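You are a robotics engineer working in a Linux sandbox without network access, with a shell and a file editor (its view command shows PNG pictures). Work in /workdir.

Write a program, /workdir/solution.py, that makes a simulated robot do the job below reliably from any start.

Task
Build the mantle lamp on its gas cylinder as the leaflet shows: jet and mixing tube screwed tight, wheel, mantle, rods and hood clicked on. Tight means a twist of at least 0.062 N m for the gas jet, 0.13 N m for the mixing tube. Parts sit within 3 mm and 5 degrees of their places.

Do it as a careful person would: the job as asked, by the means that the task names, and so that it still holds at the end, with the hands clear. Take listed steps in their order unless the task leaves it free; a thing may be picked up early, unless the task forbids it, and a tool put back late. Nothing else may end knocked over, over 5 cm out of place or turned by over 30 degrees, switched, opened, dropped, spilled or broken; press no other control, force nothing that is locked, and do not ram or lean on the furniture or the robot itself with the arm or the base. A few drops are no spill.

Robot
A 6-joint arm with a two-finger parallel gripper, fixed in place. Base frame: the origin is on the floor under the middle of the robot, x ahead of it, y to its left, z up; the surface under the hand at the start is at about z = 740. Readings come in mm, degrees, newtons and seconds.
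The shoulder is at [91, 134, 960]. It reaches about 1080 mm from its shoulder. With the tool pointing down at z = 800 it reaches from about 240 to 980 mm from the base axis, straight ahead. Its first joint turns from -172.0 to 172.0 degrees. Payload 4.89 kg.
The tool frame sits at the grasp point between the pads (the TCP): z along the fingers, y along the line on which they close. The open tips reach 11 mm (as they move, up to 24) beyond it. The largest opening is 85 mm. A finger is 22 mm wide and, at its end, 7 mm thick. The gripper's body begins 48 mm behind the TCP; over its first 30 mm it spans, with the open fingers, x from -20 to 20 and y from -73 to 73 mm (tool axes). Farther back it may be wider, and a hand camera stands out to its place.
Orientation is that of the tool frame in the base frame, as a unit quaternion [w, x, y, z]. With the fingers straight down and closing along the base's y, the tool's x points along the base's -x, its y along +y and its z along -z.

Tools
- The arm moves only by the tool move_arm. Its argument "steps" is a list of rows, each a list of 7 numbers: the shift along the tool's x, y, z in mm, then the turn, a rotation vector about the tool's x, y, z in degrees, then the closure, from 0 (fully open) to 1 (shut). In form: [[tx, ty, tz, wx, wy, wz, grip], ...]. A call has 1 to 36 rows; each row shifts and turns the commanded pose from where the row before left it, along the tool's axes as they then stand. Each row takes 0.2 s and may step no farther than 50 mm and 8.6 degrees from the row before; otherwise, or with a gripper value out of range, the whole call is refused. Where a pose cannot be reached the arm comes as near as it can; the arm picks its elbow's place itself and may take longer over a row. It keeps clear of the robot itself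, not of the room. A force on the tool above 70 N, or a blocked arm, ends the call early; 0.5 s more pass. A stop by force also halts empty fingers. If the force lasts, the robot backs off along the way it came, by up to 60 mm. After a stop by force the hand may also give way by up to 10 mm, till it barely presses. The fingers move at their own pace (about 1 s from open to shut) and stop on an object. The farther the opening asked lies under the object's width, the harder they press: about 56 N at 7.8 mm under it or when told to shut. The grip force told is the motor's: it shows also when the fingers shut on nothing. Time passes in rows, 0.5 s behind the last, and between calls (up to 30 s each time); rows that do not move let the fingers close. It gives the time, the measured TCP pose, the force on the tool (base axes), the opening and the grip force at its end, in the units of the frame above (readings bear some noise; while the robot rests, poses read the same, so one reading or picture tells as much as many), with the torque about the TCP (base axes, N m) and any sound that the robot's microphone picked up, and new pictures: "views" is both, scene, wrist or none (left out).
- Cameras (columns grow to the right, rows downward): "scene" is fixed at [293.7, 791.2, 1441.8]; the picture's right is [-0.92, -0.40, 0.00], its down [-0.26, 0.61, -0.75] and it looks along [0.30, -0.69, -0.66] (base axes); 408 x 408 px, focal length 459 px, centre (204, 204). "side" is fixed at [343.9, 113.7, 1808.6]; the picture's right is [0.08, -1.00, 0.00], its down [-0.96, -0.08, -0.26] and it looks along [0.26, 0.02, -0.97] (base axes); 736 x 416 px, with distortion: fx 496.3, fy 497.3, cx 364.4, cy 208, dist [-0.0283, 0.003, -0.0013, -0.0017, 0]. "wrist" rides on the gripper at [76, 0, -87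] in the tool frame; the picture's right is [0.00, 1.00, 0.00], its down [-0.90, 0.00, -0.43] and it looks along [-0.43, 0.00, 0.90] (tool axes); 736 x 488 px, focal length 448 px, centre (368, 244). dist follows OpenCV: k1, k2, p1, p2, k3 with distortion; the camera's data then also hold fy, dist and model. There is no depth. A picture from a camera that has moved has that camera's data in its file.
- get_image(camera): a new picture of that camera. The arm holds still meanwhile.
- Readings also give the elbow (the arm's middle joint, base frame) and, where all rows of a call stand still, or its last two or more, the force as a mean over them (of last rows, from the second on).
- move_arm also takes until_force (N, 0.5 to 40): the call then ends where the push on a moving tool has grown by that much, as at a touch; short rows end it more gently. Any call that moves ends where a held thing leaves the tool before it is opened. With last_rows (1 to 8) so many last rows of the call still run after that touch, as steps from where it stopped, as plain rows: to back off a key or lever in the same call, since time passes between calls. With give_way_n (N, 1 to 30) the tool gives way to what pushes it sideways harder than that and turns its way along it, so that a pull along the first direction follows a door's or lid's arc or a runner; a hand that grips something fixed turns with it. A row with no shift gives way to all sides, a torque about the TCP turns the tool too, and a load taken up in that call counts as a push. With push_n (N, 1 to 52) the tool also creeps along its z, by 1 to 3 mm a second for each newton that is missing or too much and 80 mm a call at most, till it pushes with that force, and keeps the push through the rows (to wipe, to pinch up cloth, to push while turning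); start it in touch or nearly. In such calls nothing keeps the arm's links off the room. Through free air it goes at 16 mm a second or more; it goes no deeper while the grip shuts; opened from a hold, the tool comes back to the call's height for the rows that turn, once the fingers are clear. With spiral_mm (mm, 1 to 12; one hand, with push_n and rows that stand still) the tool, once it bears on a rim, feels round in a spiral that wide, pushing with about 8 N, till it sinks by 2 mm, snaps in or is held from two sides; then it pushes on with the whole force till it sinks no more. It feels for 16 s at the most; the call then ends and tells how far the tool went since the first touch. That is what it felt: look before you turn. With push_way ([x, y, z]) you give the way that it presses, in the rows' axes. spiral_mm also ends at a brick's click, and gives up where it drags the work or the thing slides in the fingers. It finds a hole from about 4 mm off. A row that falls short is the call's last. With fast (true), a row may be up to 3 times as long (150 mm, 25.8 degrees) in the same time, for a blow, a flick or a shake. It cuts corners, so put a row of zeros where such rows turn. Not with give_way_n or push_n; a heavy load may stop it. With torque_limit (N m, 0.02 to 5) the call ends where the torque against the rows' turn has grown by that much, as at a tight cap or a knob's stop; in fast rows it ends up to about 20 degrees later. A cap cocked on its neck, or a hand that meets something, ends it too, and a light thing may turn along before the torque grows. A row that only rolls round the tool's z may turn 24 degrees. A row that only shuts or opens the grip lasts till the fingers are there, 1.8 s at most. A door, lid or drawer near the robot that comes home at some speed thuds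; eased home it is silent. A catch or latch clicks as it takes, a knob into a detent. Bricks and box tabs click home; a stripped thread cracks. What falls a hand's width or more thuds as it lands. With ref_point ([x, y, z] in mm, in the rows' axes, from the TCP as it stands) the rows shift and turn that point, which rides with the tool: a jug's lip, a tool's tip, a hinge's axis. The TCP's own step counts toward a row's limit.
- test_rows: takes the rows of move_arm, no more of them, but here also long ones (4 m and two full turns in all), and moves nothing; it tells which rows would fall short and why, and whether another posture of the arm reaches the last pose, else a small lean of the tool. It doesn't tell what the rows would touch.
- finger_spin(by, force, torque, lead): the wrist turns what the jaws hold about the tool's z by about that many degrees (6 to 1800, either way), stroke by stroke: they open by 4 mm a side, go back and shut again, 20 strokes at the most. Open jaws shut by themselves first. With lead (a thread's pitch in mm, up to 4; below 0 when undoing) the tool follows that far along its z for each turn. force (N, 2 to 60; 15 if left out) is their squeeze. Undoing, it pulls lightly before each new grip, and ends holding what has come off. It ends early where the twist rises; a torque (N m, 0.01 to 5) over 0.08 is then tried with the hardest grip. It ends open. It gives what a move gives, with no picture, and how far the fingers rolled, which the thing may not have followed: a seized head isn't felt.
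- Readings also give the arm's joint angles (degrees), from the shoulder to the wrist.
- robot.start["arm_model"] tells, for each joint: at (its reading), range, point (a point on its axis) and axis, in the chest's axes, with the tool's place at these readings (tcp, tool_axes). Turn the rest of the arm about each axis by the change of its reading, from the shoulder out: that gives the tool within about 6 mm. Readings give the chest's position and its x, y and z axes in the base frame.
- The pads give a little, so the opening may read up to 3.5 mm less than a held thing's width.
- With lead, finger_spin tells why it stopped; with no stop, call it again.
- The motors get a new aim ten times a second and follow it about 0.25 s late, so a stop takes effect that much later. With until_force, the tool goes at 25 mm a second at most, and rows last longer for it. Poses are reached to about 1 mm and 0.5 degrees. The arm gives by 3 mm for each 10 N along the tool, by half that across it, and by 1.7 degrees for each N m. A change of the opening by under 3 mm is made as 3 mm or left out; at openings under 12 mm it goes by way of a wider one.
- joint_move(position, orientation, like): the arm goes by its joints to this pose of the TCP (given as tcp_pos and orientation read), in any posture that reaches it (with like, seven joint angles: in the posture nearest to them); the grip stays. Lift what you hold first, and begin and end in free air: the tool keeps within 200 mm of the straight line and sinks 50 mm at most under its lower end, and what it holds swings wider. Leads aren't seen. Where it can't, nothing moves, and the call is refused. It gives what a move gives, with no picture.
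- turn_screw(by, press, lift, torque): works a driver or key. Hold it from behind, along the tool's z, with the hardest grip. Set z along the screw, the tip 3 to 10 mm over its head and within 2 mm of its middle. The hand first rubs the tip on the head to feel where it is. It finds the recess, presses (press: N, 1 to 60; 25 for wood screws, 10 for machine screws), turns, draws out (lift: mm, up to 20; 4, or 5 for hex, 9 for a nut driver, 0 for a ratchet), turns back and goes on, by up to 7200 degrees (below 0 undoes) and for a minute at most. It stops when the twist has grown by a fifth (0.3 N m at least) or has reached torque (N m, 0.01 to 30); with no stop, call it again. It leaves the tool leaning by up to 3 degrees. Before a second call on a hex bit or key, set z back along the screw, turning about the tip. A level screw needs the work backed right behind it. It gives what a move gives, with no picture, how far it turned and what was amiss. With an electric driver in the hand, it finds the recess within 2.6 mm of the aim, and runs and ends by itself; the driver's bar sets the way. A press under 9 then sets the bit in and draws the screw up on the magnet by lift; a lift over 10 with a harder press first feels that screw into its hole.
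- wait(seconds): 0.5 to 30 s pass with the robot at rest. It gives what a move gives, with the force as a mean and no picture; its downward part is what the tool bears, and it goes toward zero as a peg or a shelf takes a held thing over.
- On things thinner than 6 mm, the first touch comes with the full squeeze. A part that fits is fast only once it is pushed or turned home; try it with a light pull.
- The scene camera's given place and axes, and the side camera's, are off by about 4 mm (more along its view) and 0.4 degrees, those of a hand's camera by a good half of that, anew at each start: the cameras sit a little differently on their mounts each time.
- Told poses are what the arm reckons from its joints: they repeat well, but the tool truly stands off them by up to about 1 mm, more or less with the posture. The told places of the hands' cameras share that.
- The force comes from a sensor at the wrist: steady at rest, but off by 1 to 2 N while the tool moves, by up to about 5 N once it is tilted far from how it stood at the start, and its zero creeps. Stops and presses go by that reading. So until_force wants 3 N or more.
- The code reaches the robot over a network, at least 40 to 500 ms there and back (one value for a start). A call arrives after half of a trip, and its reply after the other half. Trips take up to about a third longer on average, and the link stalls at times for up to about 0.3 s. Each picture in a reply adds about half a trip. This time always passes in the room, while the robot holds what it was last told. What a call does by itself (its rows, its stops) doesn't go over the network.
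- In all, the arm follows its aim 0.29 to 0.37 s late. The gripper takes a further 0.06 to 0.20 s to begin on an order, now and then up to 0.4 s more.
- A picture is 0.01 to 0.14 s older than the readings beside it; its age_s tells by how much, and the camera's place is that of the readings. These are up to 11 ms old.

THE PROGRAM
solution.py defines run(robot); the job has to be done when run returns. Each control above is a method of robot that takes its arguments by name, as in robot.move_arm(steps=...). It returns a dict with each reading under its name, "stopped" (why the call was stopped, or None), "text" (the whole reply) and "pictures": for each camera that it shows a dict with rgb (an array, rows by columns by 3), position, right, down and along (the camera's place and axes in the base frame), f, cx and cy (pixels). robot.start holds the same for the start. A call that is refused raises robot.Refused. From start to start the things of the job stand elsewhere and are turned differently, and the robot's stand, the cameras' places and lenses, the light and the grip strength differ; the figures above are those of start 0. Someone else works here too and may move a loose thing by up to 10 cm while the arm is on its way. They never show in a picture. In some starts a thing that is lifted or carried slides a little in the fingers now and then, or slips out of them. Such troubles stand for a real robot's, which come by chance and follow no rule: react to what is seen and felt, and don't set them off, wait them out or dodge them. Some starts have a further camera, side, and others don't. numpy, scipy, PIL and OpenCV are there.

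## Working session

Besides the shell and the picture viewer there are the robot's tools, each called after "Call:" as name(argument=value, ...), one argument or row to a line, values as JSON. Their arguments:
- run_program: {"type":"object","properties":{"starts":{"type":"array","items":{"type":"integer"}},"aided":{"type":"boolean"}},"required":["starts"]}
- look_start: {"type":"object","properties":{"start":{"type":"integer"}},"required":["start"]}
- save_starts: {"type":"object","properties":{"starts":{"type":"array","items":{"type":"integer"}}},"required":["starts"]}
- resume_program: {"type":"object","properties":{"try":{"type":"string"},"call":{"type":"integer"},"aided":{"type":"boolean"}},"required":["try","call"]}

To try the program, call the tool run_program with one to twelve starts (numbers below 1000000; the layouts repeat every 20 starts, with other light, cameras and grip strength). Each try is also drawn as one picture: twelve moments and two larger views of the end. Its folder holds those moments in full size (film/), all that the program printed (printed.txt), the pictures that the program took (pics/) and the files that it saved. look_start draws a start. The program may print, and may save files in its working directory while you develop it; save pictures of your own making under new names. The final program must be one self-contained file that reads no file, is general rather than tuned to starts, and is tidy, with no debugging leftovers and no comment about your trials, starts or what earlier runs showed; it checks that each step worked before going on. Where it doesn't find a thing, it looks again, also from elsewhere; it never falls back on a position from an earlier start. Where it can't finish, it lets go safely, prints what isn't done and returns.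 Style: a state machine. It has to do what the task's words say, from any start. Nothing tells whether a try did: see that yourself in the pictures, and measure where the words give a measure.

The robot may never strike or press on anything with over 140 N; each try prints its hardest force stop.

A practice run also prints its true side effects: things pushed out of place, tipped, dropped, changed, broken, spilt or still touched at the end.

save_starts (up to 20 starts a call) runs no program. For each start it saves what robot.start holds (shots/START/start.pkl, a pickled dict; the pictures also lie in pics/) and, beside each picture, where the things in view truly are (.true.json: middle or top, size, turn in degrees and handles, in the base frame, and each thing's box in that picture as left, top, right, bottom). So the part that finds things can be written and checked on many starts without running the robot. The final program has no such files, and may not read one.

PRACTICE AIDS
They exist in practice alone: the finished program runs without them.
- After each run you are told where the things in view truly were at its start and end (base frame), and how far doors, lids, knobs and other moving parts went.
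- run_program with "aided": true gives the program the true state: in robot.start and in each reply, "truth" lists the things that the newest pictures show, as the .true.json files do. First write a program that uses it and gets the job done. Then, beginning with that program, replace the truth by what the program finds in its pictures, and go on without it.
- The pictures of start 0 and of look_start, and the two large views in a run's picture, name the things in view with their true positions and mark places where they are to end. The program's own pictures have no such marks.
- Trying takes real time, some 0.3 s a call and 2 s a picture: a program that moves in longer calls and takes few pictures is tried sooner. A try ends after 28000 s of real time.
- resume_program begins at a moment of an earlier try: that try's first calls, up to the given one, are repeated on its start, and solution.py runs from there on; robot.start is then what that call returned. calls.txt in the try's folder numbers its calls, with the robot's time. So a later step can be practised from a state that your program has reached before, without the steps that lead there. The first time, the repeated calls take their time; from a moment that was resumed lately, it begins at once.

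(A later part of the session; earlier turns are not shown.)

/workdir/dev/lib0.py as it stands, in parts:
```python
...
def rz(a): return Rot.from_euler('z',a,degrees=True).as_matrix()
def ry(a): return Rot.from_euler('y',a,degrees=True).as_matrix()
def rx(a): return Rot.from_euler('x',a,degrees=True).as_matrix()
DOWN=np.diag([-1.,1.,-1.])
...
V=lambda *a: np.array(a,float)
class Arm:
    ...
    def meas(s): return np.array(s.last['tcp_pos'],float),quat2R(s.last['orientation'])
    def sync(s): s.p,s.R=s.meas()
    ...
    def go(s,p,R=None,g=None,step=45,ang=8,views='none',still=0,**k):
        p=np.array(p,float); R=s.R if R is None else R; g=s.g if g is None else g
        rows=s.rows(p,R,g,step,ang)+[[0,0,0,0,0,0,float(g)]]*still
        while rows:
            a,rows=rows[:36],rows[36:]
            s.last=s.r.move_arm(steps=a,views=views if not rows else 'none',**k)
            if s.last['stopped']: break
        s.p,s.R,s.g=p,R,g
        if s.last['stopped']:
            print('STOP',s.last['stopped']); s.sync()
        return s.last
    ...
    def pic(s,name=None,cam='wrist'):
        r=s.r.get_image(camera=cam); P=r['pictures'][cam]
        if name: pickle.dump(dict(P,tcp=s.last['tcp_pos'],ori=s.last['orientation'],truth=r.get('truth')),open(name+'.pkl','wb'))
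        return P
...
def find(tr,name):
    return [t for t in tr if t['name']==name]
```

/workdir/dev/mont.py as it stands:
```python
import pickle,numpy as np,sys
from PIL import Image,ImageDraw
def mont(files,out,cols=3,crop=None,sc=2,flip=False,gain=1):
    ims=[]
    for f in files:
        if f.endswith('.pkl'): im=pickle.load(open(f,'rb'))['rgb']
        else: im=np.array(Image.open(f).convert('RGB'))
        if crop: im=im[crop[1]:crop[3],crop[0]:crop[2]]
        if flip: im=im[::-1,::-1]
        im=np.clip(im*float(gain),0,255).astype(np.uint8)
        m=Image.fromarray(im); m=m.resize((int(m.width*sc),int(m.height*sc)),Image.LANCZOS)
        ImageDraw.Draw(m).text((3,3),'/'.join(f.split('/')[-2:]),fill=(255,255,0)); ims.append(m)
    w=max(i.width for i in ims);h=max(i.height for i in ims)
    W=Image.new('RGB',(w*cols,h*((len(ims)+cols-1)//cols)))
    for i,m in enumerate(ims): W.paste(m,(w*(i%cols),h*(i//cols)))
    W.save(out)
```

View /workdir/view/a.png

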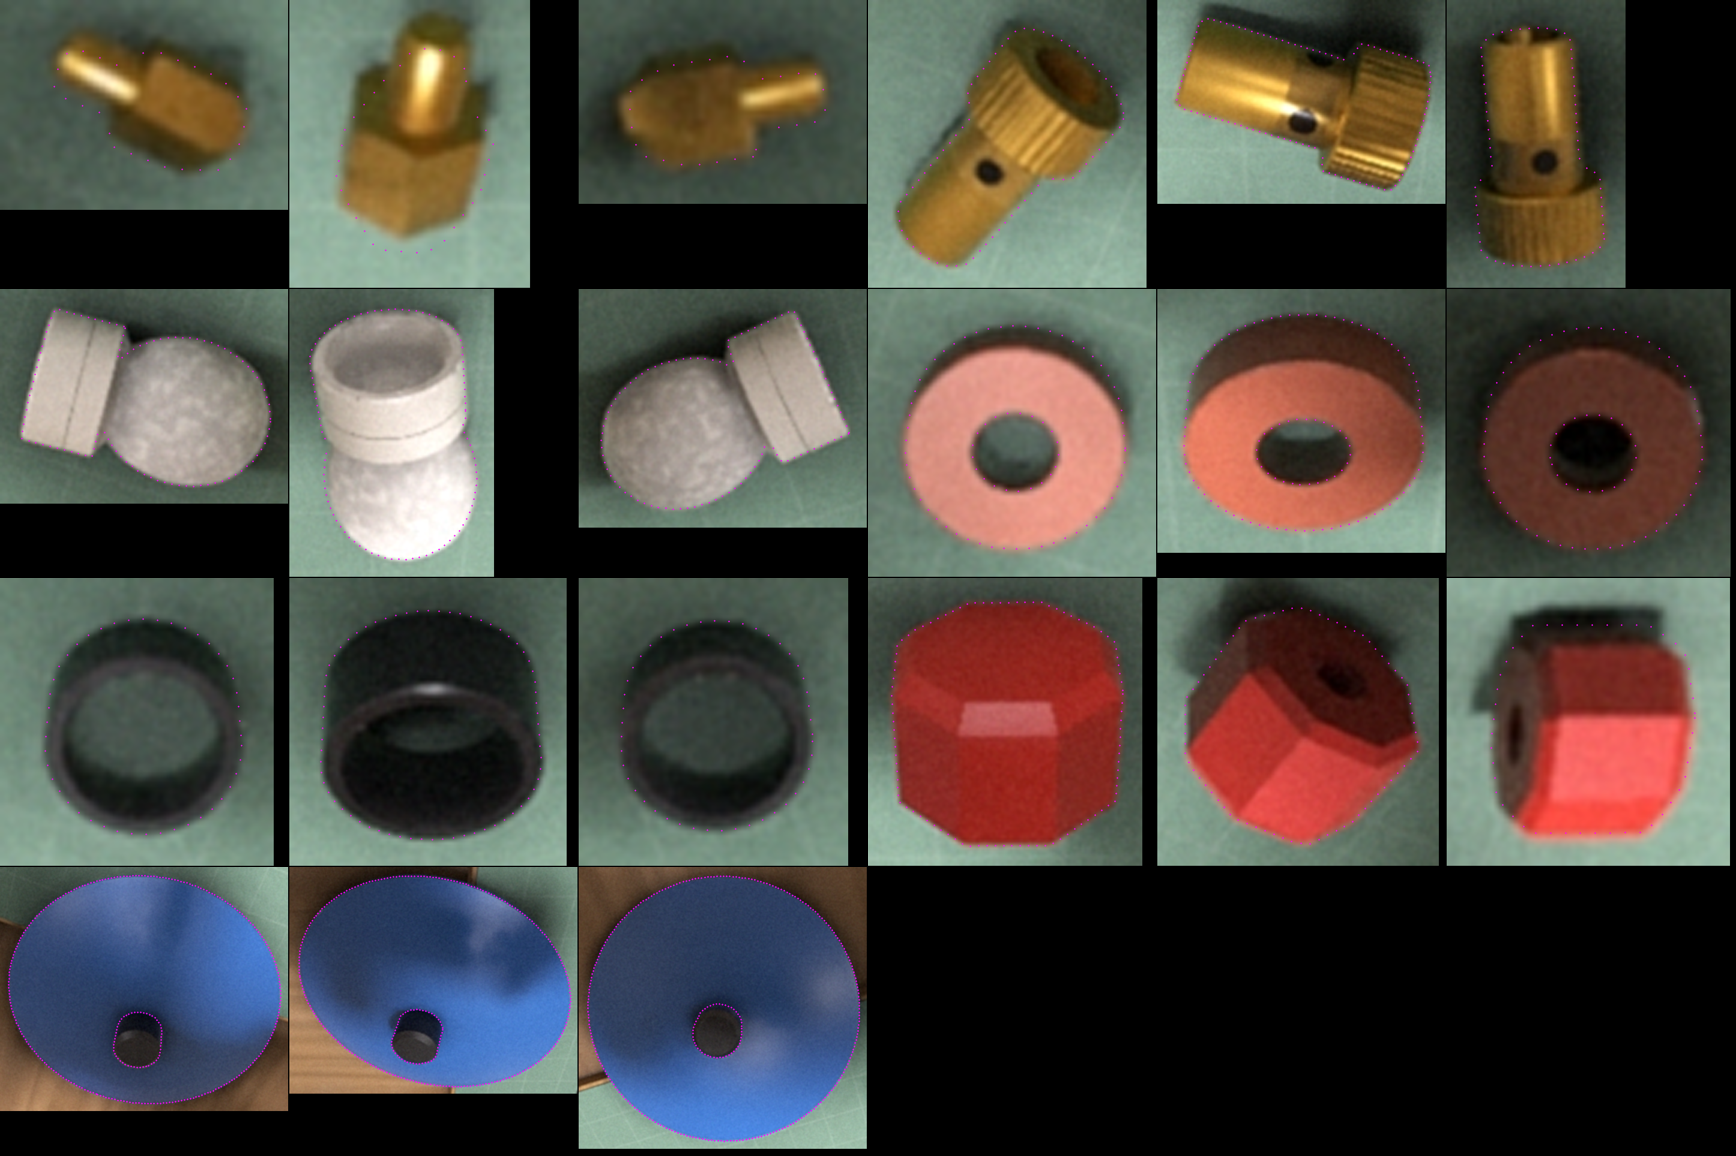

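```bash
cd /workdir/dev; cat >> lib0.py <<'E'
STD={'stopped','text','time','tcp_pos','orientation','wrist_force','moment','gripper_width','grip_force','joint angles','elbow',"joints allow a turn about the tool's z of",'chest position','chest axes','truth','pictures'}
def tip(w): return math.sqrt(57.15**2-(w/2-5.5)**2)-32.8
def G(w): return float(np.clip(1-w/85,0,1))
class A2(Arm):
    def say(s,tag=''):
        l=s.last
        extra=[x for x in l['text'].split('\n') if x.split(':')[0] not in STD]
        print(tag,'t',l['time'],'p',l['tcp_pos'],'F',l['wrist_force'],'M',l['moment'],'w',l['gripper_width'],l['grip_force'],*extra)
    def to(s,p,R=None,g=None,fine=True,**k):
        p=np.array(p,float); R=s.R if R is None else R
        r=s.go(p,R,g,**k)
        if fine and not r['stopped']:
            pm,Rm=s.meas()
            s.p,s.R=s.p+0.8*(pm-s.p),Rot.from_rotvec(0.8*Rot.from_matrix(Rm@s.R.T).as_rotvec()).as_matrix()@s.R
            if np.linalg.norm(pm-p)>0.5: s.go(p,R)
        return s.last
    def by(s,d,**k): return s.go(s.p+np.array(d,float),**k)
    def grip(s,w):
        s.g=G(w); s.last=s.r.move_arm(steps=[[0,0,0,0,0,0,s.g]],views='none'); s.say('grip')
    def truth(s,name):
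        t=find(s.r.get_image(camera='side')['truth'],name) or find(s.r.get_image(camera='wrist')['truth'],name)
        print('   TRUTH',[(x['name'],x['centre'],x['yaw'],x['tilt']) for x in t]); return t
    def over(s,p,R,w=None,z=1000):
        s.go([s.p[0],s.p[1],max(z,s.p[2])]); s.to([p[0],p[1],z],R,None if w is None else G(w))
OFF=V(-0.9,1.25,0); L=V(690,170,0)+OFF
Z=V(0,0,1)
E
cat > e5.py <<'E'
def run(robot):
    a=A2(robot)
    a.over([539,280],DOWN,45,z=900)
    c=V(*a.truth('valve wheel')[0]['centre'])+OFF
    a.to(c+Z*60,DOWN); 
    t=a.truth('valve wheel')[0]; c=V(*t['centre'])+OFF; c[2]=765.4
    a.to(c+Z*40,rz(t['yaw']+90)@DOWN); a.to(c+Z*12); a.say(); a.grip(0); a.pic('w0')
    a.go(a.p+Z*150); a.to(L+V(-110,0,861+12+20),DOWN); a.to(L+V(-97,0,861+12)); a.say(); a.pic('w1'); a.truth('valve wheel')
    for i in range(10):
        a.by([2,0,0]); a.say('push')
        if abs(a.last['wrist_force'][0])>40: break
    a.pic('w2'); a.truth('valve wheel')
    a.by([a.meas()[0][0]-a.p[0],0,0]); a.say()
    a.by([-1,0,0]); a.say('pull')
    a.by([1,0,0]); a.grip(45); a.by([0,0,60]); a.truth('valve wheel')
    t=a.truth('lamp dish')[0]; c=V(*t['centre'])+OFF
    R=rz((t['yaw']+45)%90-45)@DOWN
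    a.over(c,R,84,z=960); a.to([c[0],c[1],790]); a.pic('d0'); a.go([c[0],c[1],760],step=5,until_force=4); a.say('touch')
    a.by([0,0,5.5]); a.grip(0); a.pic('d1'); a.by([0,0,30]); a.say(); a.truth('lamp dish')
    a.over(L,DOWN,z=960); a.pic('d2'); a.to(L+Z*905); a.pic('d3'); a.go(L+Z*885,step=3,until_force=5); a.say('touch'); a.truth('lamp dish')
    a.by([0,0,-2]); a.say(); a.by([0,0,2])
    a.grip(85); a.by([0,0,60]); a.truth('lamp dish'); a.pic('d4')
    t=a.truth('spacer ring')[0]; c=V(*t['centre'])+OFF
    R=rz(0)@DOWN
    a.over(c,R,48,z=960); a.to([c[0],c[1],800]); a.to([c[0],c[1],751+23.5+1.5]); a.grip(0); a.by([0,0,30]); a.pic('r0')
    a.over(L,DOWN,z=960); a.to(L+Z*930); a.pic('r1'); a.go(L+Z*895,step=3,until_force=5); a.say('touch'); a.truth('spacer ring')
    a.grip(42); a.by([0,0,60]); a.truth('spacer ring'); a.pic('r2')
E
cat lib0.py e5.py > ../solution.py
```

```text
(no output)
```

Call:
run_program(
  starts=[0],
  aided=true,
)

```text
start 0: the program ran to its end; ended at 78 s after 87 calls; force stops 0; side effects: none; picture: runs/006_start0/film.png
truly, at the start (base frame, mm): lamp dish middle [654.0, 443.0, 758.0], turned -82.0 degrees; spacer ring middle [559.0, 209.0, 756.0], turned 46.0 degrees; air sleeve middle [620.0, 11.0, 757.0], turned -18.0 degrees; lamp glass middle [712.0, 23.0, 799.0], turned 158.0 degrees; valve wheel middle [539.0, 280.0, 765.0], turned -90.0 degrees; gas jet middle [620.0, 305.0, 756.0], turned 81.0 degrees; mixing tube middle [546.0, 142.0, 763.0], turned -161.0 degrees; lamp mantle middle [504.0, -123.0, 765.0], turned 109.0 degrees; guard rod middle [565.0, 470.0, 799.0], turned -90.0 degrees; guard rod middle [565.0, 430.0, 799.0], turned -90.0 degrees; guard rod middle [565.0, 390.0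, 799.0], turned -90.0 degrees; guard rod middle [565.0, 350.0, 799.0], turned -90.0 degrees; lamp hood middle [646.0, -228.0, 767.0], turned 90.0 degrees; gas cylinder middle [689.0, 170.0, 826.0], turned -90.0 degrees; mantle lamp board middle [635.0, 170.0, 758.0], turned -90.0 degrees
truly, at the end (base frame, mm): lamp dish middle [690.0, 170.0, 880.0], turned -91.0 degrees; spacer ring middle [689.0, 170.0, 885.0], turned 45.0 degrees; air sleeve middle [620.0, 11.0, 757.0], turned -18.0 degrees; lamp glass middle [712.0, 23.0, 799.0], turned 158.0 degrees; valve wheel middle [609.0, 170.0, 861.0], turned -90.0 degrees; gas jet middle [620.0, 305.0, 756.0], turned 81.0 degrees; mixing tube middle [546.0, 142.0, 763.0], turned -161.0 degrees; lamp mantle middle [504.0, -123.0, 765.0], turned 109.0 degrees; guard rod middle [565.0, 470.0, 799.0], turned -90.0 degrees; guard rod middle [565.0, 430.0, 799.0], turned -90.0 degrees; guard rod middle [565.0, 390.0, 799.0], turned -90.0 degrees; guard rod middle [565.0, 350.0, 799.0], turned -90.0 degrees; lamp hood middle [646.0, -228.0, 767.0], turned 90.0 degrees; gas cylinder middle [689.0, 170.0, 826.0], turned -90.0 degrees; mantle lamp board middle [635.0, 170.0, 758.0], turned -90.0 degrees; mantle lamp leaflet middle [987.0, 57.0, 873.0], turned -88.0 degrees
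 28.3 p [607.9, 171.2, 873.4] F [3.1, -1.1, 1.9] M [0.01, -0.11, -0.16] w 28.9 55.7
grip t 30.9 p [607.9, 171.2, 873.5] F [-0.6, 0.4, 0.2] M [-0.06, -0.08, 0.0] w 45.5 0.2 mean force: [-0.32, 0.43, 0.06]
   TRUTH [('valve wheel', [609.0, 170.0, 861.0], -90.0, 90)]
   TRUTH [('lamp dish', [654.0, 443.0, 758.0], -82.0, 0)]
STOP stopped in row 6: the force on the tool changed by as much as was asked; the commanded pose now lies on the row's line, as far along as the tool got
touch t 42.2 p [652.9, 444.1, 766.0] F [0.1, -0.2, 1.4] M [0.02, 0.03, 0.03] w 84.4 0.1 stopped in row 6: the force on the tool changed by as much as was asked; the commanded pose now lies on the row's line, as far along as the tool got
grip t 44.6 p [653.0, 444.0, 771.7] F [-0.2, 0.3, -0.4] M [-0.05, -0.04, 0.01] w 76.2 54.2 mean force: [-0.01, 0.25, 0.09]
 t 45.6 p [652.7, 443.7, 801.8] F [0.0, 0.2, -1.1] M [-0.04, 0.01, 0.0] w 76.2 53.9
   TRUTH [('lamp dish', [654.0, 443.0, 788.0], -82.0, 0)]
STOP stopped in row 7: the force on the tool changed by as much as was asked; the commanded pose now lies on the row's line, as far along as the tool got
touch t 53.4 p [689.2, 171.1, 893.9] F [0.3, 0.1, 0.9] M [0.0, -0.02, 0.0] w 76.2 53.5 stopped in row 7: the force on the tool changed by as much as was asked; the commanded pose now lies on the row's line, as far along as the tool got
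   TRUTH [('lamp dish', [690.0, 170.0, 880.0], -90.0, 0)]
 t 54.3 p [689.2, 171.1, 893.8] F [-0.8, 0.3, 4.5] M [-0.09, 0.01, -0.01] w 76.2 53.0
grip t 56.3 p [689.2, 171.1, 893.9] F [0.2, 0.1, 0.5] M [-0.01, 0.04, 0.02] w 85.1 0.0 mean force: [0.06, -0.05, 0.44]
   TRUTH [('lamp dish', [690.0, 170.0, 880.0], -91.0, 0)]
   TRUTH [('spacer ring', [559.0, 209.0, 756.0], 46.0, 0)]
grip t 66.7 p [558.1, 209.9, 776.1] F [-0.1, -0.1, 0.7] M [0.0, 0.0, 0.01] w 30.7 56.1 mean force: [-0.13, 0.39, 0.38]
STOP stopped in row 11: the force on the tool changed by as much as was asked; the commanded pose now lies on the row's line, as far along as the tool got
touch t 75.3 p [688.8, 171.4, 905.2] F [0.1, 0.6, 0.6] M [-0.07, 0.0, 0.02] w 30.7 55.5 stopped in row 11: the force on the tool changed by as much as was asked; the commanded pose now lies on the row's line, as far along as the tool got
   TRUTH [('spacer ring', [689.0, 170.0, 885.0], 45.0, 0)]
grip t 76.7 p [688.8, 171.4, 905.2] F [-0.1, 0.5, 0.3] M [-0.07, -0.01, 0.02] w 42.2 0.0 mean force: [-0.06, 0.52, 0.59]
   TRUTH [('spacer ring', [689.0, 170.0, 885.0], 45.0, 0)]
```

```bash
cd /workdir; cut -c1-230 runs/006_start0/printed.txt; tail -1 runs/006_start0/calls.txt; cd dev; python3 -c "
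from mont import *
d='../runs/006_start0/'
mont([d+n+'.pkl' for n in 'w0 w1 w2 d0 d1 d3 d4 r1 r2'.split()],'../view/a.png',3,(120,140,616,488),1,False,1.2)
"
```

```text
   TRUTH [('valve wheel', [539.0, 280.0, 765.0], -90.0, 90)]
   TRUTH [('valve wheel', [539.0, 280.0, 765.0], -90.0, 90)]
 t 9.8 p [538.0, 281.3, 778.1] F [0.1, 0.0, -0.2] M [-0.01, 0.03, -0.01] w 45.1 0.1
grip t 11.5 p [538.1, 281.3, 778.0] F [0.2, 0.0, 0.3] M [0.0, 0.03, 0.0] w 28.5 55.6 mean force: [0.16, 0.15, 0.09]
 t 17.2 p [592.2, 171.6, 873.6] F [-0.1, 0.7, -0.1] M [-0.1, 0.0, 0.0] w 28.5 56.0
   TRUTH [('valve wheel', [593.0, 171.0, 861.0], -90.0, 90)]
push t 18.2 p [593.9, 171.3, 872.3] F [-0.7, 0.0, -0.1] M [-0.01, -0.1, 0.03] w 28.5 55.9
push t 19.1 p [595.0, 171.9, 872.4] F [-0.5, 0.3, 0.4] M [-0.05, -0.08, 0.0] w 28.5 55.6
push t 20.0 p [597.6, 171.6, 872.4] F [-0.4, 0.4, 0.2] M [-0.06, -0.05, 0.01] w 28.5 55.4
push t 20.9 p [599.4, 171.5, 872.9] F [-2.8, 0.6, 1.5] M [-0.05, -0.1, 0.0] w 28.5 55.5
push t 21.8 p [601.7, 171.5, 873.1] F [-0.6, 0.5, -0.1] M [-0.07, -0.09, 0.01] w 28.5 55.2
push t 22.7 p [604.0, 171.6, 873.4] F [-0.4, 0.1, -0.6] M [-0.01, -0.06, -0.01] w 28.5 55.1
push t 23.6 p [605.6, 171.7, 873.4] F [-0.3, -1.2, 0.3] M [0.0, 0.0, -0.01] w 28.5 55.9
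push t 24.5 p [607.1, 171.6, 873.3] F [-2.6, 0.0, -0.1] M [-0.1, 0.02, 0.0] w 28.5 55.4
push t 25.4 p [607.3, 171.6, 873.3] F [-6.7, -0.4, 1.1] M [-0.05, 0.0, 0.0] w 28.5 55.6
push t 26.3 p [608.0, 171.2, 873.6] F [-11.9, -0.6, 3.2] M [-0.15, -0.18, -0.03] w 28.5 55.7 heard: snap
   TRUTH [('valve wheel', [609.0, 170.0, 861.0], -90.0, 89)]
 t 27.4 p [608.0, 171.2, 873.5] F [-1.6, -0.4, 2.0] M [0.04, -0.16, -0.17] w 28.9 55.5
pull t 28.3 p [607.9, 171.2, 873.4] F [3.1, -1.1, 1.9] M [0.01, -0.11, -0.16] w 28.9 55.7
grip t 30.9 p [607.9, 171.2, 873.5] F [-0.6, 0.4, 0.2] M [-0.06, -0.08, 0.0] w 45.5 0.2 mean force: [-0.32, 0.43, 0.06]
   TRUTH [('valve wheel', [609.0, 170.0, 861.0], -90.0, 90)]
   TRUTH [('lamp dish', [654.0, 443.0, 758.0], -82.0, 0)]
STOP stopped in row 6: the force on the tool changed by as much as was asked; the commanded pose now lies on the row's line, as far along as the tool got
touch t 42.2 p [652.9, 444.1, 766.0] F [0.1, -0.2, 1.4] M [0.02, 0.03, 0.03] w 84.4 0.1 stopped in row 6: the force on the tool changed by as much as was asked; the commanded pose now lies on the row's line, as far along as the to
grip t 44.6 p [653.0, 444.0, 771.7] F [-0.2, 0.3, -0.4] M [-0.05, -0.04, 0.01] w 76.2 54.2 mean force: [-0.01, 0.25, 0.09]
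 t 45.6 p [652.7, 443.7, 801.8] F [0.0, 0.2, -1.1] M [-0.04, 0.01, 0.0] w 76.2 53.9
   TRUTH [('lamp dish', [654.0, 443.0, 788.0], -82.0, 0)]
STOP stopped in row 7: the force on the tool changed by as much as was asked; the commanded pose now lies on the row's line, as far along as the tool got
touch t 53.4 p [689.2, 171.1, 893.9] F [0.3, 0.1, 0.9] M [0.0, -0.02, 0.0] w 76.2 53.5 stopped in row 7: the force on the tool changed by as much as was asked; the commanded pose now lies on the row's line, as far along as the too
   TRUTH [('lamp dish', [690.0, 170.0, 880.0], -90.0, 0)]
 t 54.3 p [689.2, 171.1, 893.8] F [-0.8, 0.3, 4.5] M [-0.09, 0.01, -0.01] w 76.2 53.0
grip t 56.3 p [689.2, 171.1, 893.9] F [0.2, 0.1, 0.5] M [-0.01, 0.04, 0.02] w 85.1 0.0 mean force: [0.06, -0.05, 0.44]
   TRUTH [('lamp dish', [690.0, 170.0, 880.0], -91.0, 0)]
   TRUTH [('spacer ring', [559.0, 209.0, 756.0], 46.0, 0)]
grip t 66.7 p [558.1, 209.9, 776.1] F [-0.1, -0.1, 0.7] M [0.0, 0.0, 0.01] w 30.7 56.1 mean force: [-0.13, 0.39, 0.38]
STOP stopped in row 11: the force on the tool changed by as much as was asked; the commanded pose now lies on the row's line, as far along as the tool got
touch t 75.3 p [688.8, 171.4, 905.2] F [0.1, 0.6, 0.6] M [-0.07, 0.0, 0.02] w 30.7 55.5 stopped in row 11: the force on the tool changed by as much as was asked; the commanded pose now lies on the row's line, as far along as the t
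   TRUTH [('spacer ring', [689.0, 170.0, 885.0], 45.0, 0)]
grip t 76.7 p [688.8, 171.4, 905.2] F [-0.1, 0.5, 0.3] M [-0.07, -0.01, 0.02] w 42.2 0.0 mean force: [-0.06, 0.52, 0.59]
   TRUTH [('spacer ring', [689.0, 170.0, 885.0], 45.0, 0)]
87 78.0 s get_image
```

View /workdir/view/a.png

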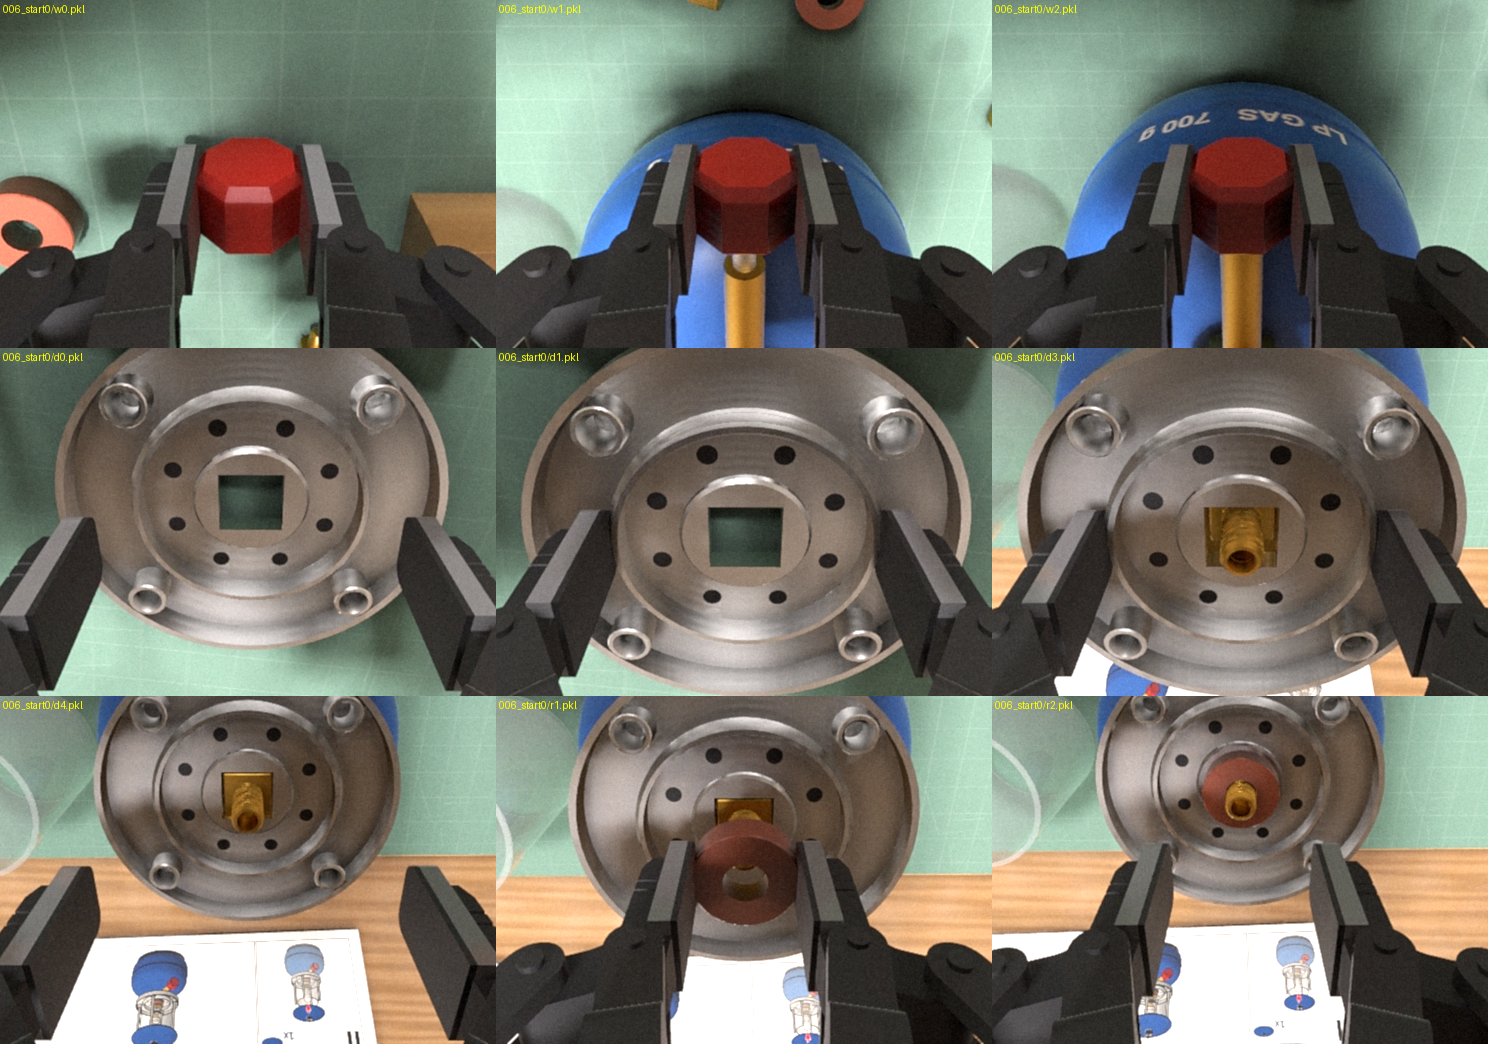

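```bash
cd /workdir/dev; python3 - <<'E'
s=open('lib0.py').read()
s=s.replace("""        extra=[x for x in l['text'].split('\\n') if x.split(':')[0] not in STD]""","""        extra=[x[:150] for x in l['text'].split('\\n') if x.split(':')[0] not in STD and not x.startswith(('mean force','stopped in row'))]""")
s=s.replace("print('STOP',s.last['stopped']); s.sync()","print('STOP',s.last['stopped'].split(';')[0][:110]); s.sync()")
open('lib0.py','w').write(s)
E
cat > e6.py <<'E'
def run(robot):
    a=A2(robot); a.g=G(42)
    c=V(620,305,756)+OFF; h=V(np.cos(np.radians(-9)),np.sin(np.radians(-9)),0)
    R=rz(-9)@DOWN; p=c+h*2
    a.over(p,R,24,z=960); a.truth('gas jet'); a.to([p[0],p[1],800]); a.to([p[0],p[1],751+24.2+1]); a.pic('j0'); a.grip(0); a.by([0,0,20]); a.pic('j1'); a.truth('gas jet')
    S=V(560,-50,0)
    a.over(S,rz(-90)@DOWN,z=960); a.to(S+Z*800); a.go(S+Z*770,step=3,until_force=4); a.say('touch'); a.grip(24); a.by([0,0,40]); t=a.truth('gas jet'); a.pic('j2')
    R=rx(45)@rz(-90)@DOWN; p=S+V(0,-9.3,776.8)
    a.to(p+Z*40,R); a.pic('j3'); a.to(p); a.say(); a.grip(0); a.by([0,0,30]); a.pic('j4'); a.truth('gas jet')
    a.by([0,0,170]); R2=ry(-45)@DOWN
    inh=R.T@(S+Z*756.3-p)
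    a.to(L+Z*960-R2@inh,R2); a.to(L+Z*(901+12+4)-R2@inh); a.say(); a.pic('j5'); a.truth('gas jet')
    a.by([0,0,-12],step=1.5,until_force=4); a.say('touch'); a.pic('j6'); a.truth('gas jet')
    a.by([0,0,-1.5]); a.say(); a.by([0,0,1.2]); a.say()
    a.grip(24); a.pic('j7'); a.truth('gas jet')
    a.go(a.p-R2[:,2]*40); a.to(L+Z*970,DOWN,g=G(20)); a.pic('j8'); a.truth('gas jet')
E
cat lib0.py e6.py > ../solution.py
```

```text
(no output)
```

Call:
resume_program(
  try="006_start0",
  call=87,
  aided=true,
)

```text
start 0: the program ran to its end; ended at 123 s after 49 calls; force stops 0; side effects: none; picture: runs/007_start0/film.png
truly, at the start (base frame, mm): lamp dish middle [654.0, 443.0, 758.0], turned -82.0 degrees; spacer ring middle [559.0, 209.0, 756.0], turned 46.0 degrees; air sleeve middle [620.0, 11.0, 757.0], turned -18.0 degrees; lamp glass middle [712.0, 23.0, 799.0], turned 158.0 degrees; valve wheel middle [539.0, 280.0, 765.0], turned -90.0 degrees; gas jet middle [620.0, 305.0, 756.0], turned 81.0 degrees; mixing tube middle [546.0, 142.0, 763.0], turned -161.0 degrees; lamp mantle middle [504.0, -123.0, 765.0], turned 109.0 degrees; guard rod middle [565.0, 470.0, 799.0], turned -90.0 degrees; guard rod middle [565.0, 430.0, 799.0], turned -90.0 degrees; guard rod middle [565.0, 390.0, 799.0], turned -90.0 degrees; guard rod middle [565.0, 350.0, 799.0], turned -90.0 degrees; lamp hood middle [646.0, -228.0, 767.0], turned 90.0 degrees; gas cylinder middle [689.0, 170.0, 826.0], turned -90.0 degrees; mantle lamp board middle [635.0, 170.0, 758.0], turned -90.0 degrees
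truly, at the end (base frame, mm): lamp dish middle [690.0, 170.0, 880.0], turned -91.0 degrees; spacer ring middle [689.0, 170.0, 885.0], turned 45.0 degrees; air sleeve middle [620.0, 11.0, 757.0], turned -18.0 degrees; lamp glass middle [712.0, 23.0, 799.0], turned 158.0 degrees; valve wheel middle [609.0, 170.0, 861.0], turned -90.0 degrees; gas jet middle [690.0, 170.0, 906.0], turned 90.0 degrees; mixing tube middle [546.0, 142.0, 763.0], turned -161.0 degrees; lamp mantle middle [504.0, -123.0, 765.0], turned 109.0 degrees; guard rod middle [565.0, 470.0, 799.0], turned -90.0 degrees; guard rod middle [565.0, 430.0, 799.0], turned -90.0 degrees; guard rod middle [565.0, 390.0, 799.0], turned -90.0 degrees; guard rod middle [565.0, 350.0, 799.0], turned -90.0 degrees; lamp hood middle [646.0, -228.0, 767.0], turned 90.0 degrees; gas cylinder middle [689.0, 170.0, 826.0], turned -90.0 degrees; mantle lamp board middle [635.0, 170.0, 758.0], turned -90.0 degrees; mantle lamp leaflet middle [987.0, 57.0, 873.0], turned -88.0 degrees
   TRUTH [('gas jet', [620.0, 305.0, 756.0], 81.0, 90)]
grip t 86.5 p [621.1, 305.3, 776.1] F [-0.3, 0.7, 0.0] M [-0.1, -0.04, 0.01] w 11.5 56.1
   TRUTH [('gas jet', [620.0, 305.0, 776.0], 81.0, 90)]
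STOP stopped in row 10: the force on the tool changed by as much as was asked
touch t 97.2 p [560.0, -49.9, 775.8] F [-0.5, 0.5, 1.7] M [-0.03, 0.0, 0.0] w 11.5 56.1
grip t 98.3 p [560.0, -49.8, 775.8] F [-0.4, 1.0, 0.5] M [-0.12, -0.05, 0.01] w 24.1 0.0
   TRUTH [('gas jet', [560.0, -49.0, 756.0], 0.0, 90)]
 t 104.1 p [559.9, -59.2, 776.1] F [-1.1, -0.8, -0.4] M [0.18, -0.15, -0.13] w 24.1 0.1
grip t 105.6 p [559.9, -59.4, 776.4] F [-1.1, -0.6, -0.6] M [0.19, -0.15, -0.15] w 11.5 55.6
   TRUTH [('gas jet', [560.0, -49.0, 787.0], 0.0, 90)]
 t 113.7 p [668.6, 170.9, 926.0] F [1.4, 0.0, -0.7] M [0.03, 0.08, 0.0] w 11.5 55.2
   TRUTH [('gas jet', [689.0, 170.0, 915.0], 90.0, 0)]
STOP stopped in row 8: the force on the tool changed by as much as was asked
touch t 116.1 p [669.4, 171.3, 916.8] F [2.1, 0.3, -0.7] M [0.08, -0.03, 0.03] w 11.5 55.5
   TRUTH [('gas jet', [690.0, 170.0, 906.0], 90.0, 0)]
 t 117.2 p [669.4, 171.2, 916.7] F [3.5, 1.1, 1.3] M [0.1, -0.01, 0.04] w 11.5 55.3
 t 118.1 p [669.4, 171.2, 916.7] F [3.6, 1.1, -0.5] M [0.09, -0.03, 0.06] w 11.5 55.5
grip t 119.4 p [669.0, 171.1, 916.5] F [1.0, -0.3, -1.0] M [0.05, -0.01, 0.01] w 24.1 0.1
   TRUTH [('gas jet', [690.0, 170.0, 906.0], 90.0, 0)]
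   TRUTH [('gas jet', [690.0, 170.0, 906.0], 90.0, 0)]
```

```bash
cd /workdir; D=$(ls -d runs/* | tail -1); echo $D; head -c 700 $D/printed.txt; tail -1 $D/calls.txt; cd dev; python3 -c "
from mont import *
d='../$D/'
mont([d+f'j{n}.pkl' for n in range(9)],'../view/a.png',3,(268,240,468,400),2.4,False,1.2)
"
```

```text
runs/007_start0
   TRUTH [('gas jet', [620.0, 305.0, 756.0], 81.0, 90)]
grip t 86.5 p [621.1, 305.3, 776.1] F [-0.3, 0.7, 0.0] M [-0.1, -0.04, 0.01] w 11.5 56.1
   TRUTH [('gas jet', [620.0, 305.0, 776.0], 81.0, 90)]
STOP stopped in row 10: the force on the tool changed by as much as was asked
touch t 97.2 p [560.0, -49.9, 775.8] F [-0.5, 0.5, 1.7] M [-0.03, 0.0, 0.0] w 11.5 56.1
grip t 98.3 p [560.0, -49.8, 775.8] F [-0.4, 1.0, 0.5] M [-0.12, -0.05, 0.01] w 24.1 0.0
   TRUTH [('gas jet', [560.0, -49.0, 756.0], 0.0, 90)]
 t 104.1 p [559.9, -59.2, 776.1] F [-1.1, -0.8, -0.4] M [0.18, -0.15, -0.13] w 24.1 0.1
grip t 105.6 p [559.9, -59.4, 776.4] F [-1.1, -0.6, -0.6] M [0.19, -0.15, -0.15] w 11.5 55.6
   TRUTH136 123.4 s get_image
```

View /workdir/view/a.png

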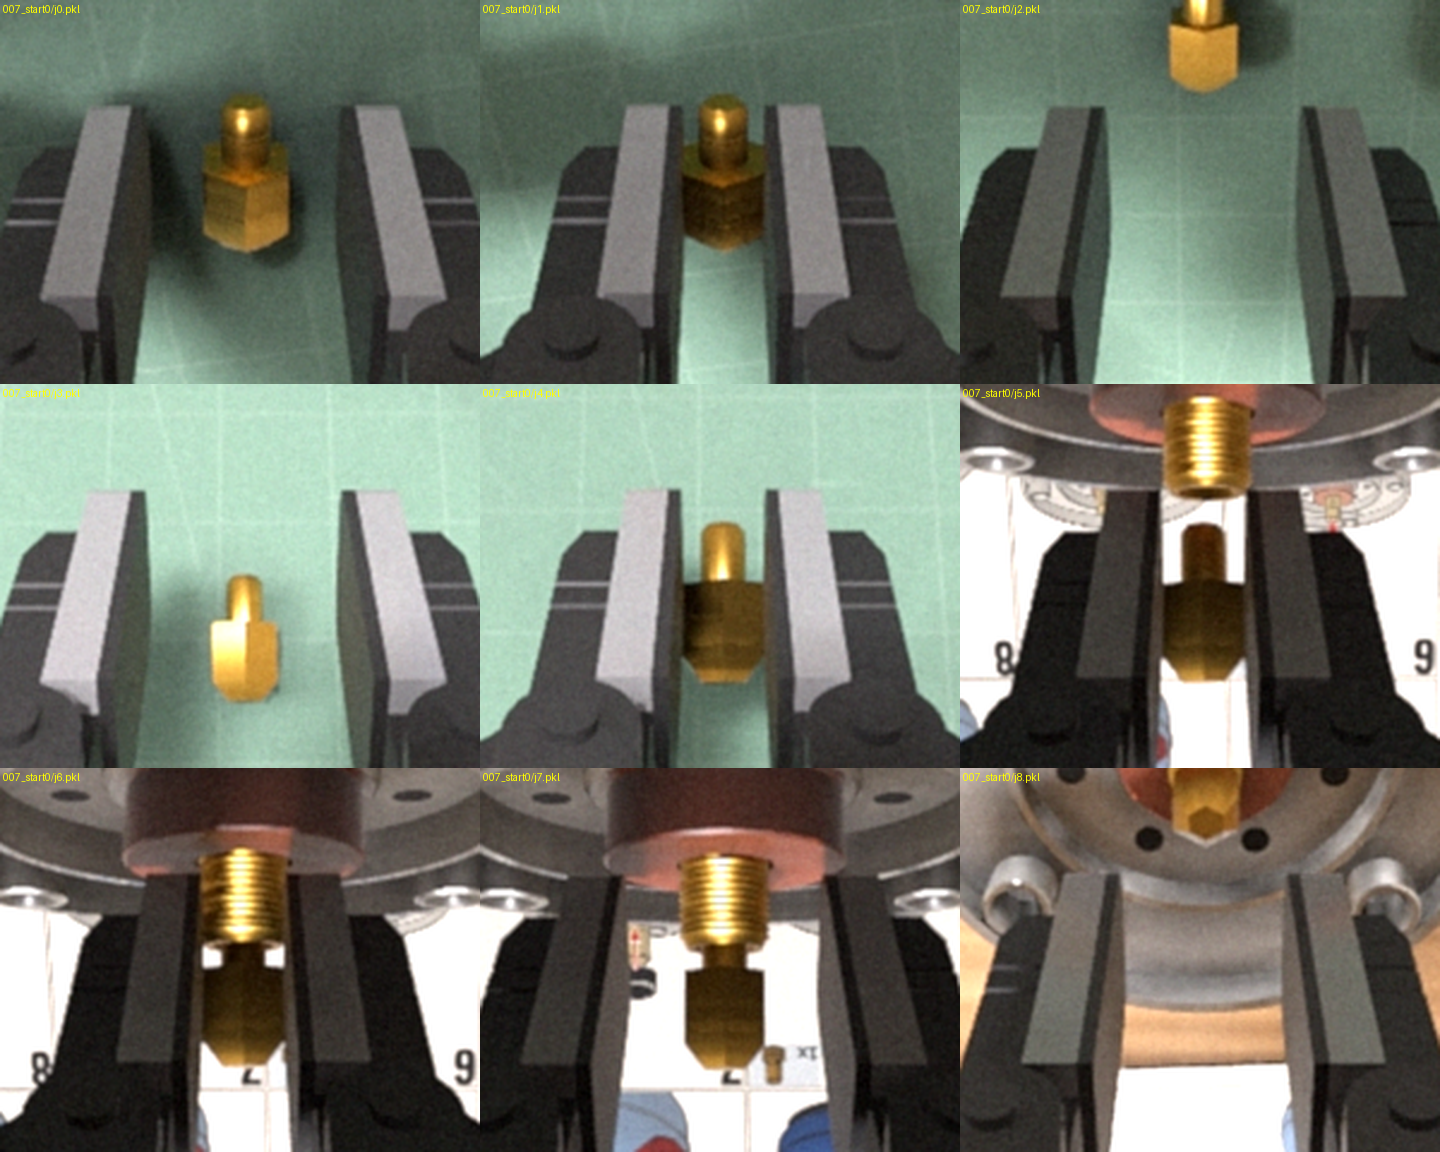

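```bash
cd /workdir/dev; cat > e7.py <<'E'
def run(robot):
    a=A2(robot); a.g=G(20)
    a.to(L+Z*(905.5+24.2),DOWN); a.say()
    for i in range(6):
        a.last=robot.finger_spin(by=240,force=15,torque=0.09,lead=1.0); a.say('spin'); print(a.last['joint angles'][-1]); a.truth('gas jet')
        if i==0: print(a.last['text'].split('chest axes')[1])
        if 'torque' in str(a.last['stopped']) or 'twist' in str(a.last['stopped']): break
    a.pic('s0')
E
cat lib0.py e7.py > ../solution.py
```

```text
(no output)
```

Call:
resume_program(
  try="007_start0",
  call=136,
  aided=true,
)

```text
start 0: the program ran to its end; ended at 235 s after 13 calls; force stops 0; side effects: none; picture: runs/008_start0/film.png
truly, at the start (base frame, mm): lamp dish middle [654.0, 443.0, 758.0], turned -82.0 degrees; spacer ring middle [559.0, 209.0, 756.0], turned 46.0 degrees; air sleeve middle [620.0, 11.0, 757.0], turned -18.0 degrees; lamp glass middle [712.0, 23.0, 799.0], turned 158.0 degrees; valve wheel middle [539.0, 280.0, 765.0], turned -90.0 degrees; gas jet middle [620.0, 305.0, 756.0], turned 81.0 degrees; mixing tube middle [546.0, 142.0, 763.0], turned -161.0 degrees; lamp mantle middle [504.0, -123.0, 765.0], turned 109.0 degrees; guard rod middle [565.0, 470.0, 799.0], turned -90.0 degrees; guard rod middle [565.0, 430.0, 799.0], turned -90.0 degrees; guard rod middle [565.0, 390.0, 799.0], turned -90.0 degrees; guard rod middle [565.0, 350.0, 799.0], turned -90.0 degrees; lamp hood middle [646.0, -228.0, 767.0], turned 90.0 degrees; gas cylinder middle [689.0, 170.0, 826.0], turned -90.0 degrees; mantle lamp board middle [635.0, 170.0, 758.0], turned -90.0 degrees
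truly, at the end (base frame, mm): lamp dish middle [690.0, 170.0, 880.0], turned -91.0 degrees; spacer ring middle [690.0, 170.0, 885.0], turned 45.0 degrees; air sleeve middle [620.0, 11.0, 757.0], turned -18.0 degrees; lamp glass middle [712.0, 23.0, 799.0], turned 158.0 degrees; valve wheel middle [609.0, 170.0, 861.0], turned -90.0 degrees; gas jet middle [690.0, 170.0, 903.0], turned 103.0 degrees; mixing tube middle [546.0, 142.0, 763.0], turned -161.0 degrees; lamp mantle middle [504.0, -123.0, 765.0], turned 109.0 degrees; guard rod middle [565.0, 470.0, 799.0], turned -90.0 degrees; guard rod middle [565.0, 430.0, 799.0], turned -90.0 degrees; guard rod middle [565.0, 390.0, 799.0], turned -90.0 degrees; guard rod middle [565.0, 350.0, 799.0], turned -90.0 degrees; lamp hood middle [646.0, -228.0, 767.0], turned 90.0 degrees; gas cylinder middle [689.0, 170.0, 826.0], turned -90.0 degrees; mantle lamp board middle [635.0, 170.0, 758.0], turned -90.0 degrees; mantle lamp leaflet middle [987.0, 57.0, 873.0], turned -88.0 degrees
 t 125.2 p [689.5, 170.9, 930.0] F [-0.6, 0.3, -0.3] M [-0.05, -0.09, 0.01] w 20.0 0.0
spin t 144.5 p [689.7, 171.2, 928.6] F [-0.4, 0.5, 0.2] M [-0.08, -0.06, 0.02] w 18.1 0.1 fingers rolled: 240.0 strokes: 3
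63.5
   TRUTH [('gas jet', [690.0, 170.0, 905.0], -150.0, 0)]
: [[1.0, 0.0, 0.0], [0.0, 1.0, 0.0], [0.0, 0.0, 1.0]]
fingers rolled: 240.0
strokes: 3
spin t 163.5 p [689.8, 171.5, 928.3] F [-0.3, 0.5, 0.0] M [-0.09, -0.05, 0.03] w 18.1 0.0 fingers rolled: 240.0 strokes: 3
123.5
   TRUTH [('gas jet', [690.0, 170.0, 905.0], -29.0, 0)]
spin t 190.7 p [690.3, 171.4, 927.9] F [0.1, 0.5, -0.2] M [-0.08, 0.02, 0.0] w 18.1 0.1 fingers rolled: 240.0 strokes: 3
3.1
   TRUTH [('gas jet', [690.0, 170.0, 904.0], 92.0, 0)]
spin t 210.0 p [689.5, 171.5, 927.6] F [-0.2, 0.5, -0.3] M [-0.05, -0.02, 0.01] w 18.1 0.0 fingers rolled: 240.0 strokes: 3
63.1
   TRUTH [('gas jet', [690.0, 170.0, 903.0], -147.0, 0)]
spin t 235.2 p [689.5, 171.2, 927.4] F [0.2, 0.4, -0.3] M [-0.05, 0.03, 0.01] w 18.1 0.0 fingers rolled: 131.0 strokes: 4
19.3
   TRUTH [('gas jet', [690.0, 170.0, 903.0], 103.0, 0)]
```

```bash
cd /workdir/dev; cat > e8.py <<'E'
def run(robot):
    a=A2(robot); a.g=G(18)
    print(a.last['stopped']); print(a.last['text'].split('chest axes')[1])
    def mz(n=6):
        m=[robot.wait(seconds=0.5)['moment'][2] for i in range(n)]; return round(float(np.mean(m)),3),round(float(np.std(m)),3)
    print('zero',mz(8))
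    a.grip(0); print(mz())
    for i in range(14):
        a.go(a.p,a.R@rz(3 if i<8 else 8)); t=find(robot.get_image(camera='wrist')['truth'],'gas jet')[0]
        print(i,a.last['joint angles'][-1],mz(4),t['yaw'],a.last['gripper_width'],a.last.get('heard'))
E
cat lib0.py e8.py > ../solution.py; tail -3 ../runs/008_start0/calls.txt
```

```text
147 235.2 s finger_spin
148 235.3 s get_image
149 235.4 s get_image
```

Call:
resume_program(
  try="008_start0",
  call=147,
  aided=true,
)

```text
start 0: the program ran to its end; ended at 326 s after 99 calls; force stops 0; side effects: ml jet is still touched; picture: runs/009_start0/film.png
truly, at the start (base frame, mm): lamp dish middle [654.0, 443.0, 758.0], turned -82.0 degrees; spacer ring middle [559.0, 209.0, 756.0], turned 46.0 degrees; air sleeve middle [620.0, 11.0, 757.0], turned -18.0 degrees; lamp glass middle [712.0, 23.0, 799.0], turned 158.0 degrees; valve wheel middle [539.0, 280.0, 765.0], turned -90.0 degrees; gas jet middle [620.0, 305.0, 756.0], turned 81.0 degrees; mixing tube middle [546.0, 142.0, 763.0], turned -161.0 degrees; lamp mantle middle [504.0, -123.0, 765.0], turned 109.0 degrees; guard rod middle [565.0, 470.0, 799.0], turned -90.0 degrees; guard rod middle [565.0, 430.0, 799.0], turned -90.0 degrees; guard rod middle [565.0, 390.0, 799.0], turned -90.0 degrees; guard rod middle [565.0, 350.0, 799.0], turned -90.0 degrees; lamp hood middle [646.0, -228.0, 767.0], turned 90.0 degrees; gas cylinder middle [689.0, 170.0, 826.0], turned -90.0 degrees; mantle lamp board middle [635.0, 170.0, 758.0], turned -90.0 degrees
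truly, at the end (base frame, mm): lamp dish middle [690.0, 170.0, 880.0], turned -91.0 degrees; spacer ring middle [689.0, 170.0, 885.0], turned 45.0 degrees; air sleeve middle [620.0, 11.0, 757.0], turned -18.0 degrees; lamp glass middle [712.0, 23.0, 799.0], turned 158.0 degrees; valve wheel middle [609.0, 171.0, 861.0], turned -90.0 degrees; gas jet middle [690.0, 170.0, 903.0], turned 92.0 degrees; mixing tube middle [546.0, 142.0, 763.0], turned -161.0 degrees; lamp mantle middle [504.0, -123.0, 765.0], turned 109.0 degrees; guard rod middle [565.0, 470.0, 799.0], turned -90.0 degrees; guard rod middle [565.0, 430.0, 799.0], turned -90.0 degrees; guard rod middle [565.0, 390.0, 799.0], turned -90.0 degrees; guard rod middle [565.0, 350.0, 799.0], turned -90.0 degrees; lamp hood middle [646.0, -228.0, 767.0], turned 90.0 degrees; gas cylinder middle [689.0, 170.0, 826.0], turned -90.0 degrees; mantle lamp board middle [635.0, 170.0, 758.0], turned -90.0 degrees; mantle lamp leaflet middle [987.0, 57.0, 873.0], turned -88.0 degrees
the twist at the wrist rose to the torque asked for
: [[1.0, 0.0, 0.0], [0.0, 1.0, 0.0], [0.0, 0.0, 1.0]]
fingers rolled: 131.0
strokes: 4
stopped: the twist at the wrist rose to the torque asked for
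zero (0.015, 0.007)
grip t 245.2 p [689.2, 171.2, 927.1] F [0.2, 0.5, -0.4] M [-0.07, 0.04, 0.02] w 10.4 55.9
(0.01, 0.006)
0 21.9 (0.083, 0.008) 101.0 10.0 None
1 25.1 (0.098, 0.004) 98.0 10.0 None
2 28.0 (0.107, 0.004) 95.0 10.0 None
3 30.9 (0.1, 0.007) 92.0 10.0 None
4 33.8 (0.155, 0.011) 90.0 10.0 None
5 36.7 (0.278, 0.015) 89.0 10.4 None
6 39.4 (0.33, 0.007) 88.0 10.7 None
7 42.4 (0.387, 0.008) 88.0 10.7 None
8 50.7 (0.305, 0.011) 89.0 11.1 None
9 58.9 (0.225, 0.011) 89.0 11.5 None
10 67.1 (0.105, 0.009) 89.0 11.5 None
11 75.1 (0.007, 0.008) 90.0 11.5 None
12 83.4 (-0.098, 0.004) 90.0 10.7 None
13 90.9 (0.09, 0.0) 92.0 10.4 None
```

```bash
cd /workdir/dev; cat >> lib0.py <<'E'
def frame(axis,theta,up=True):
    a=np.array(axis,float); h=V(a[0],a[1],0); h/=np.linalg.norm(h); t=np.radians(theta)
    z=-h*np.sin(t)-Z*np.cos(t); x=(-h*np.cos(t)+Z*np.sin(t))*(1 if up else -1)
    return np.c_[x,np.cross(z,x),z]
def axis_of(yaw,tilt): return rz(yaw)@ry(tilt)@Z
def erect(R,ax,yaw=0):
    k=R.T@ax; th=np.degrees(np.arctan2(k[0],-k[2]))
    return rz(yaw)@ry(th)@DOWN
E
cat > e9.py <<'E'
def run(robot):
    a=A2(robot); a.g=G(18)
    def mz(n=6):
        m=[robot.wait(seconds=0.5)['moment'][2] for i in range(n)]; return round(float(np.mean(m)),3)
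    a.by([0,0,70])
    c=V(545.8,142,762.4); ax=axis_of(-105.3,98.3); R=frame(ax,45)
    g=c+ax*9; g[2]=752; p=g-R@V(-11,0,24.2)
    a.over(p,R,36,z=1000); a.truth('mixing tube'); a.to(p+Z*40); a.pic('t0'); a.to(p); a.grip(0); a.by([0,0,30]); a.pic('t1')
    inh=R.T@(c-p); R2=erect(R,ax); print(R2@R.T@ax)
    a.by([0,0,200]); a.to(L+Z*975-R2@inh,R2); a.to(L+Z*(913+22+3)-R2@inh); a.pic('t2'); a.truth('mixing tube')
    a.by([0,0,-28],step=3,until_force=5); a.say('touch'); a.pic('t3'); a.truth('mixing tube')
    a.grip(36); a.truth('mixing tube'); a.go(a.p-R2[:,2]*50); a.to(L+Z*980,DOWN,g=G(36)); a.pic('t4'); a.truth('mixing tube')
    a.to(L+Z*(899+23.8))
    for i in range(8):
        a.last=robot.finger_spin(by=360,force=15,torque=0.16,lead=1.0); a.say('spin'); print(a.last['stopped']); a.truth('mixing tube')
        if a.last['stopped']: break
    a.sync(); z=mz(); a.grip(0)
    for i in range(10):
        a.go(a.p,a.R@rz(4)); t=find(robot.get_image(camera='wrist')['truth'],'mixing tube')[0]
        m=mz(3)-z; print(i,a.last['joint angles'][-1],round(m,3),t['yaw'],a.last.get('heard'))
        if m>0.35: break
    a.grip(36); a.by([0,0,70]); a.pic('t5')
E
cat lib0.py e9.py > ../solution.py
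```

```text
(no output)
```

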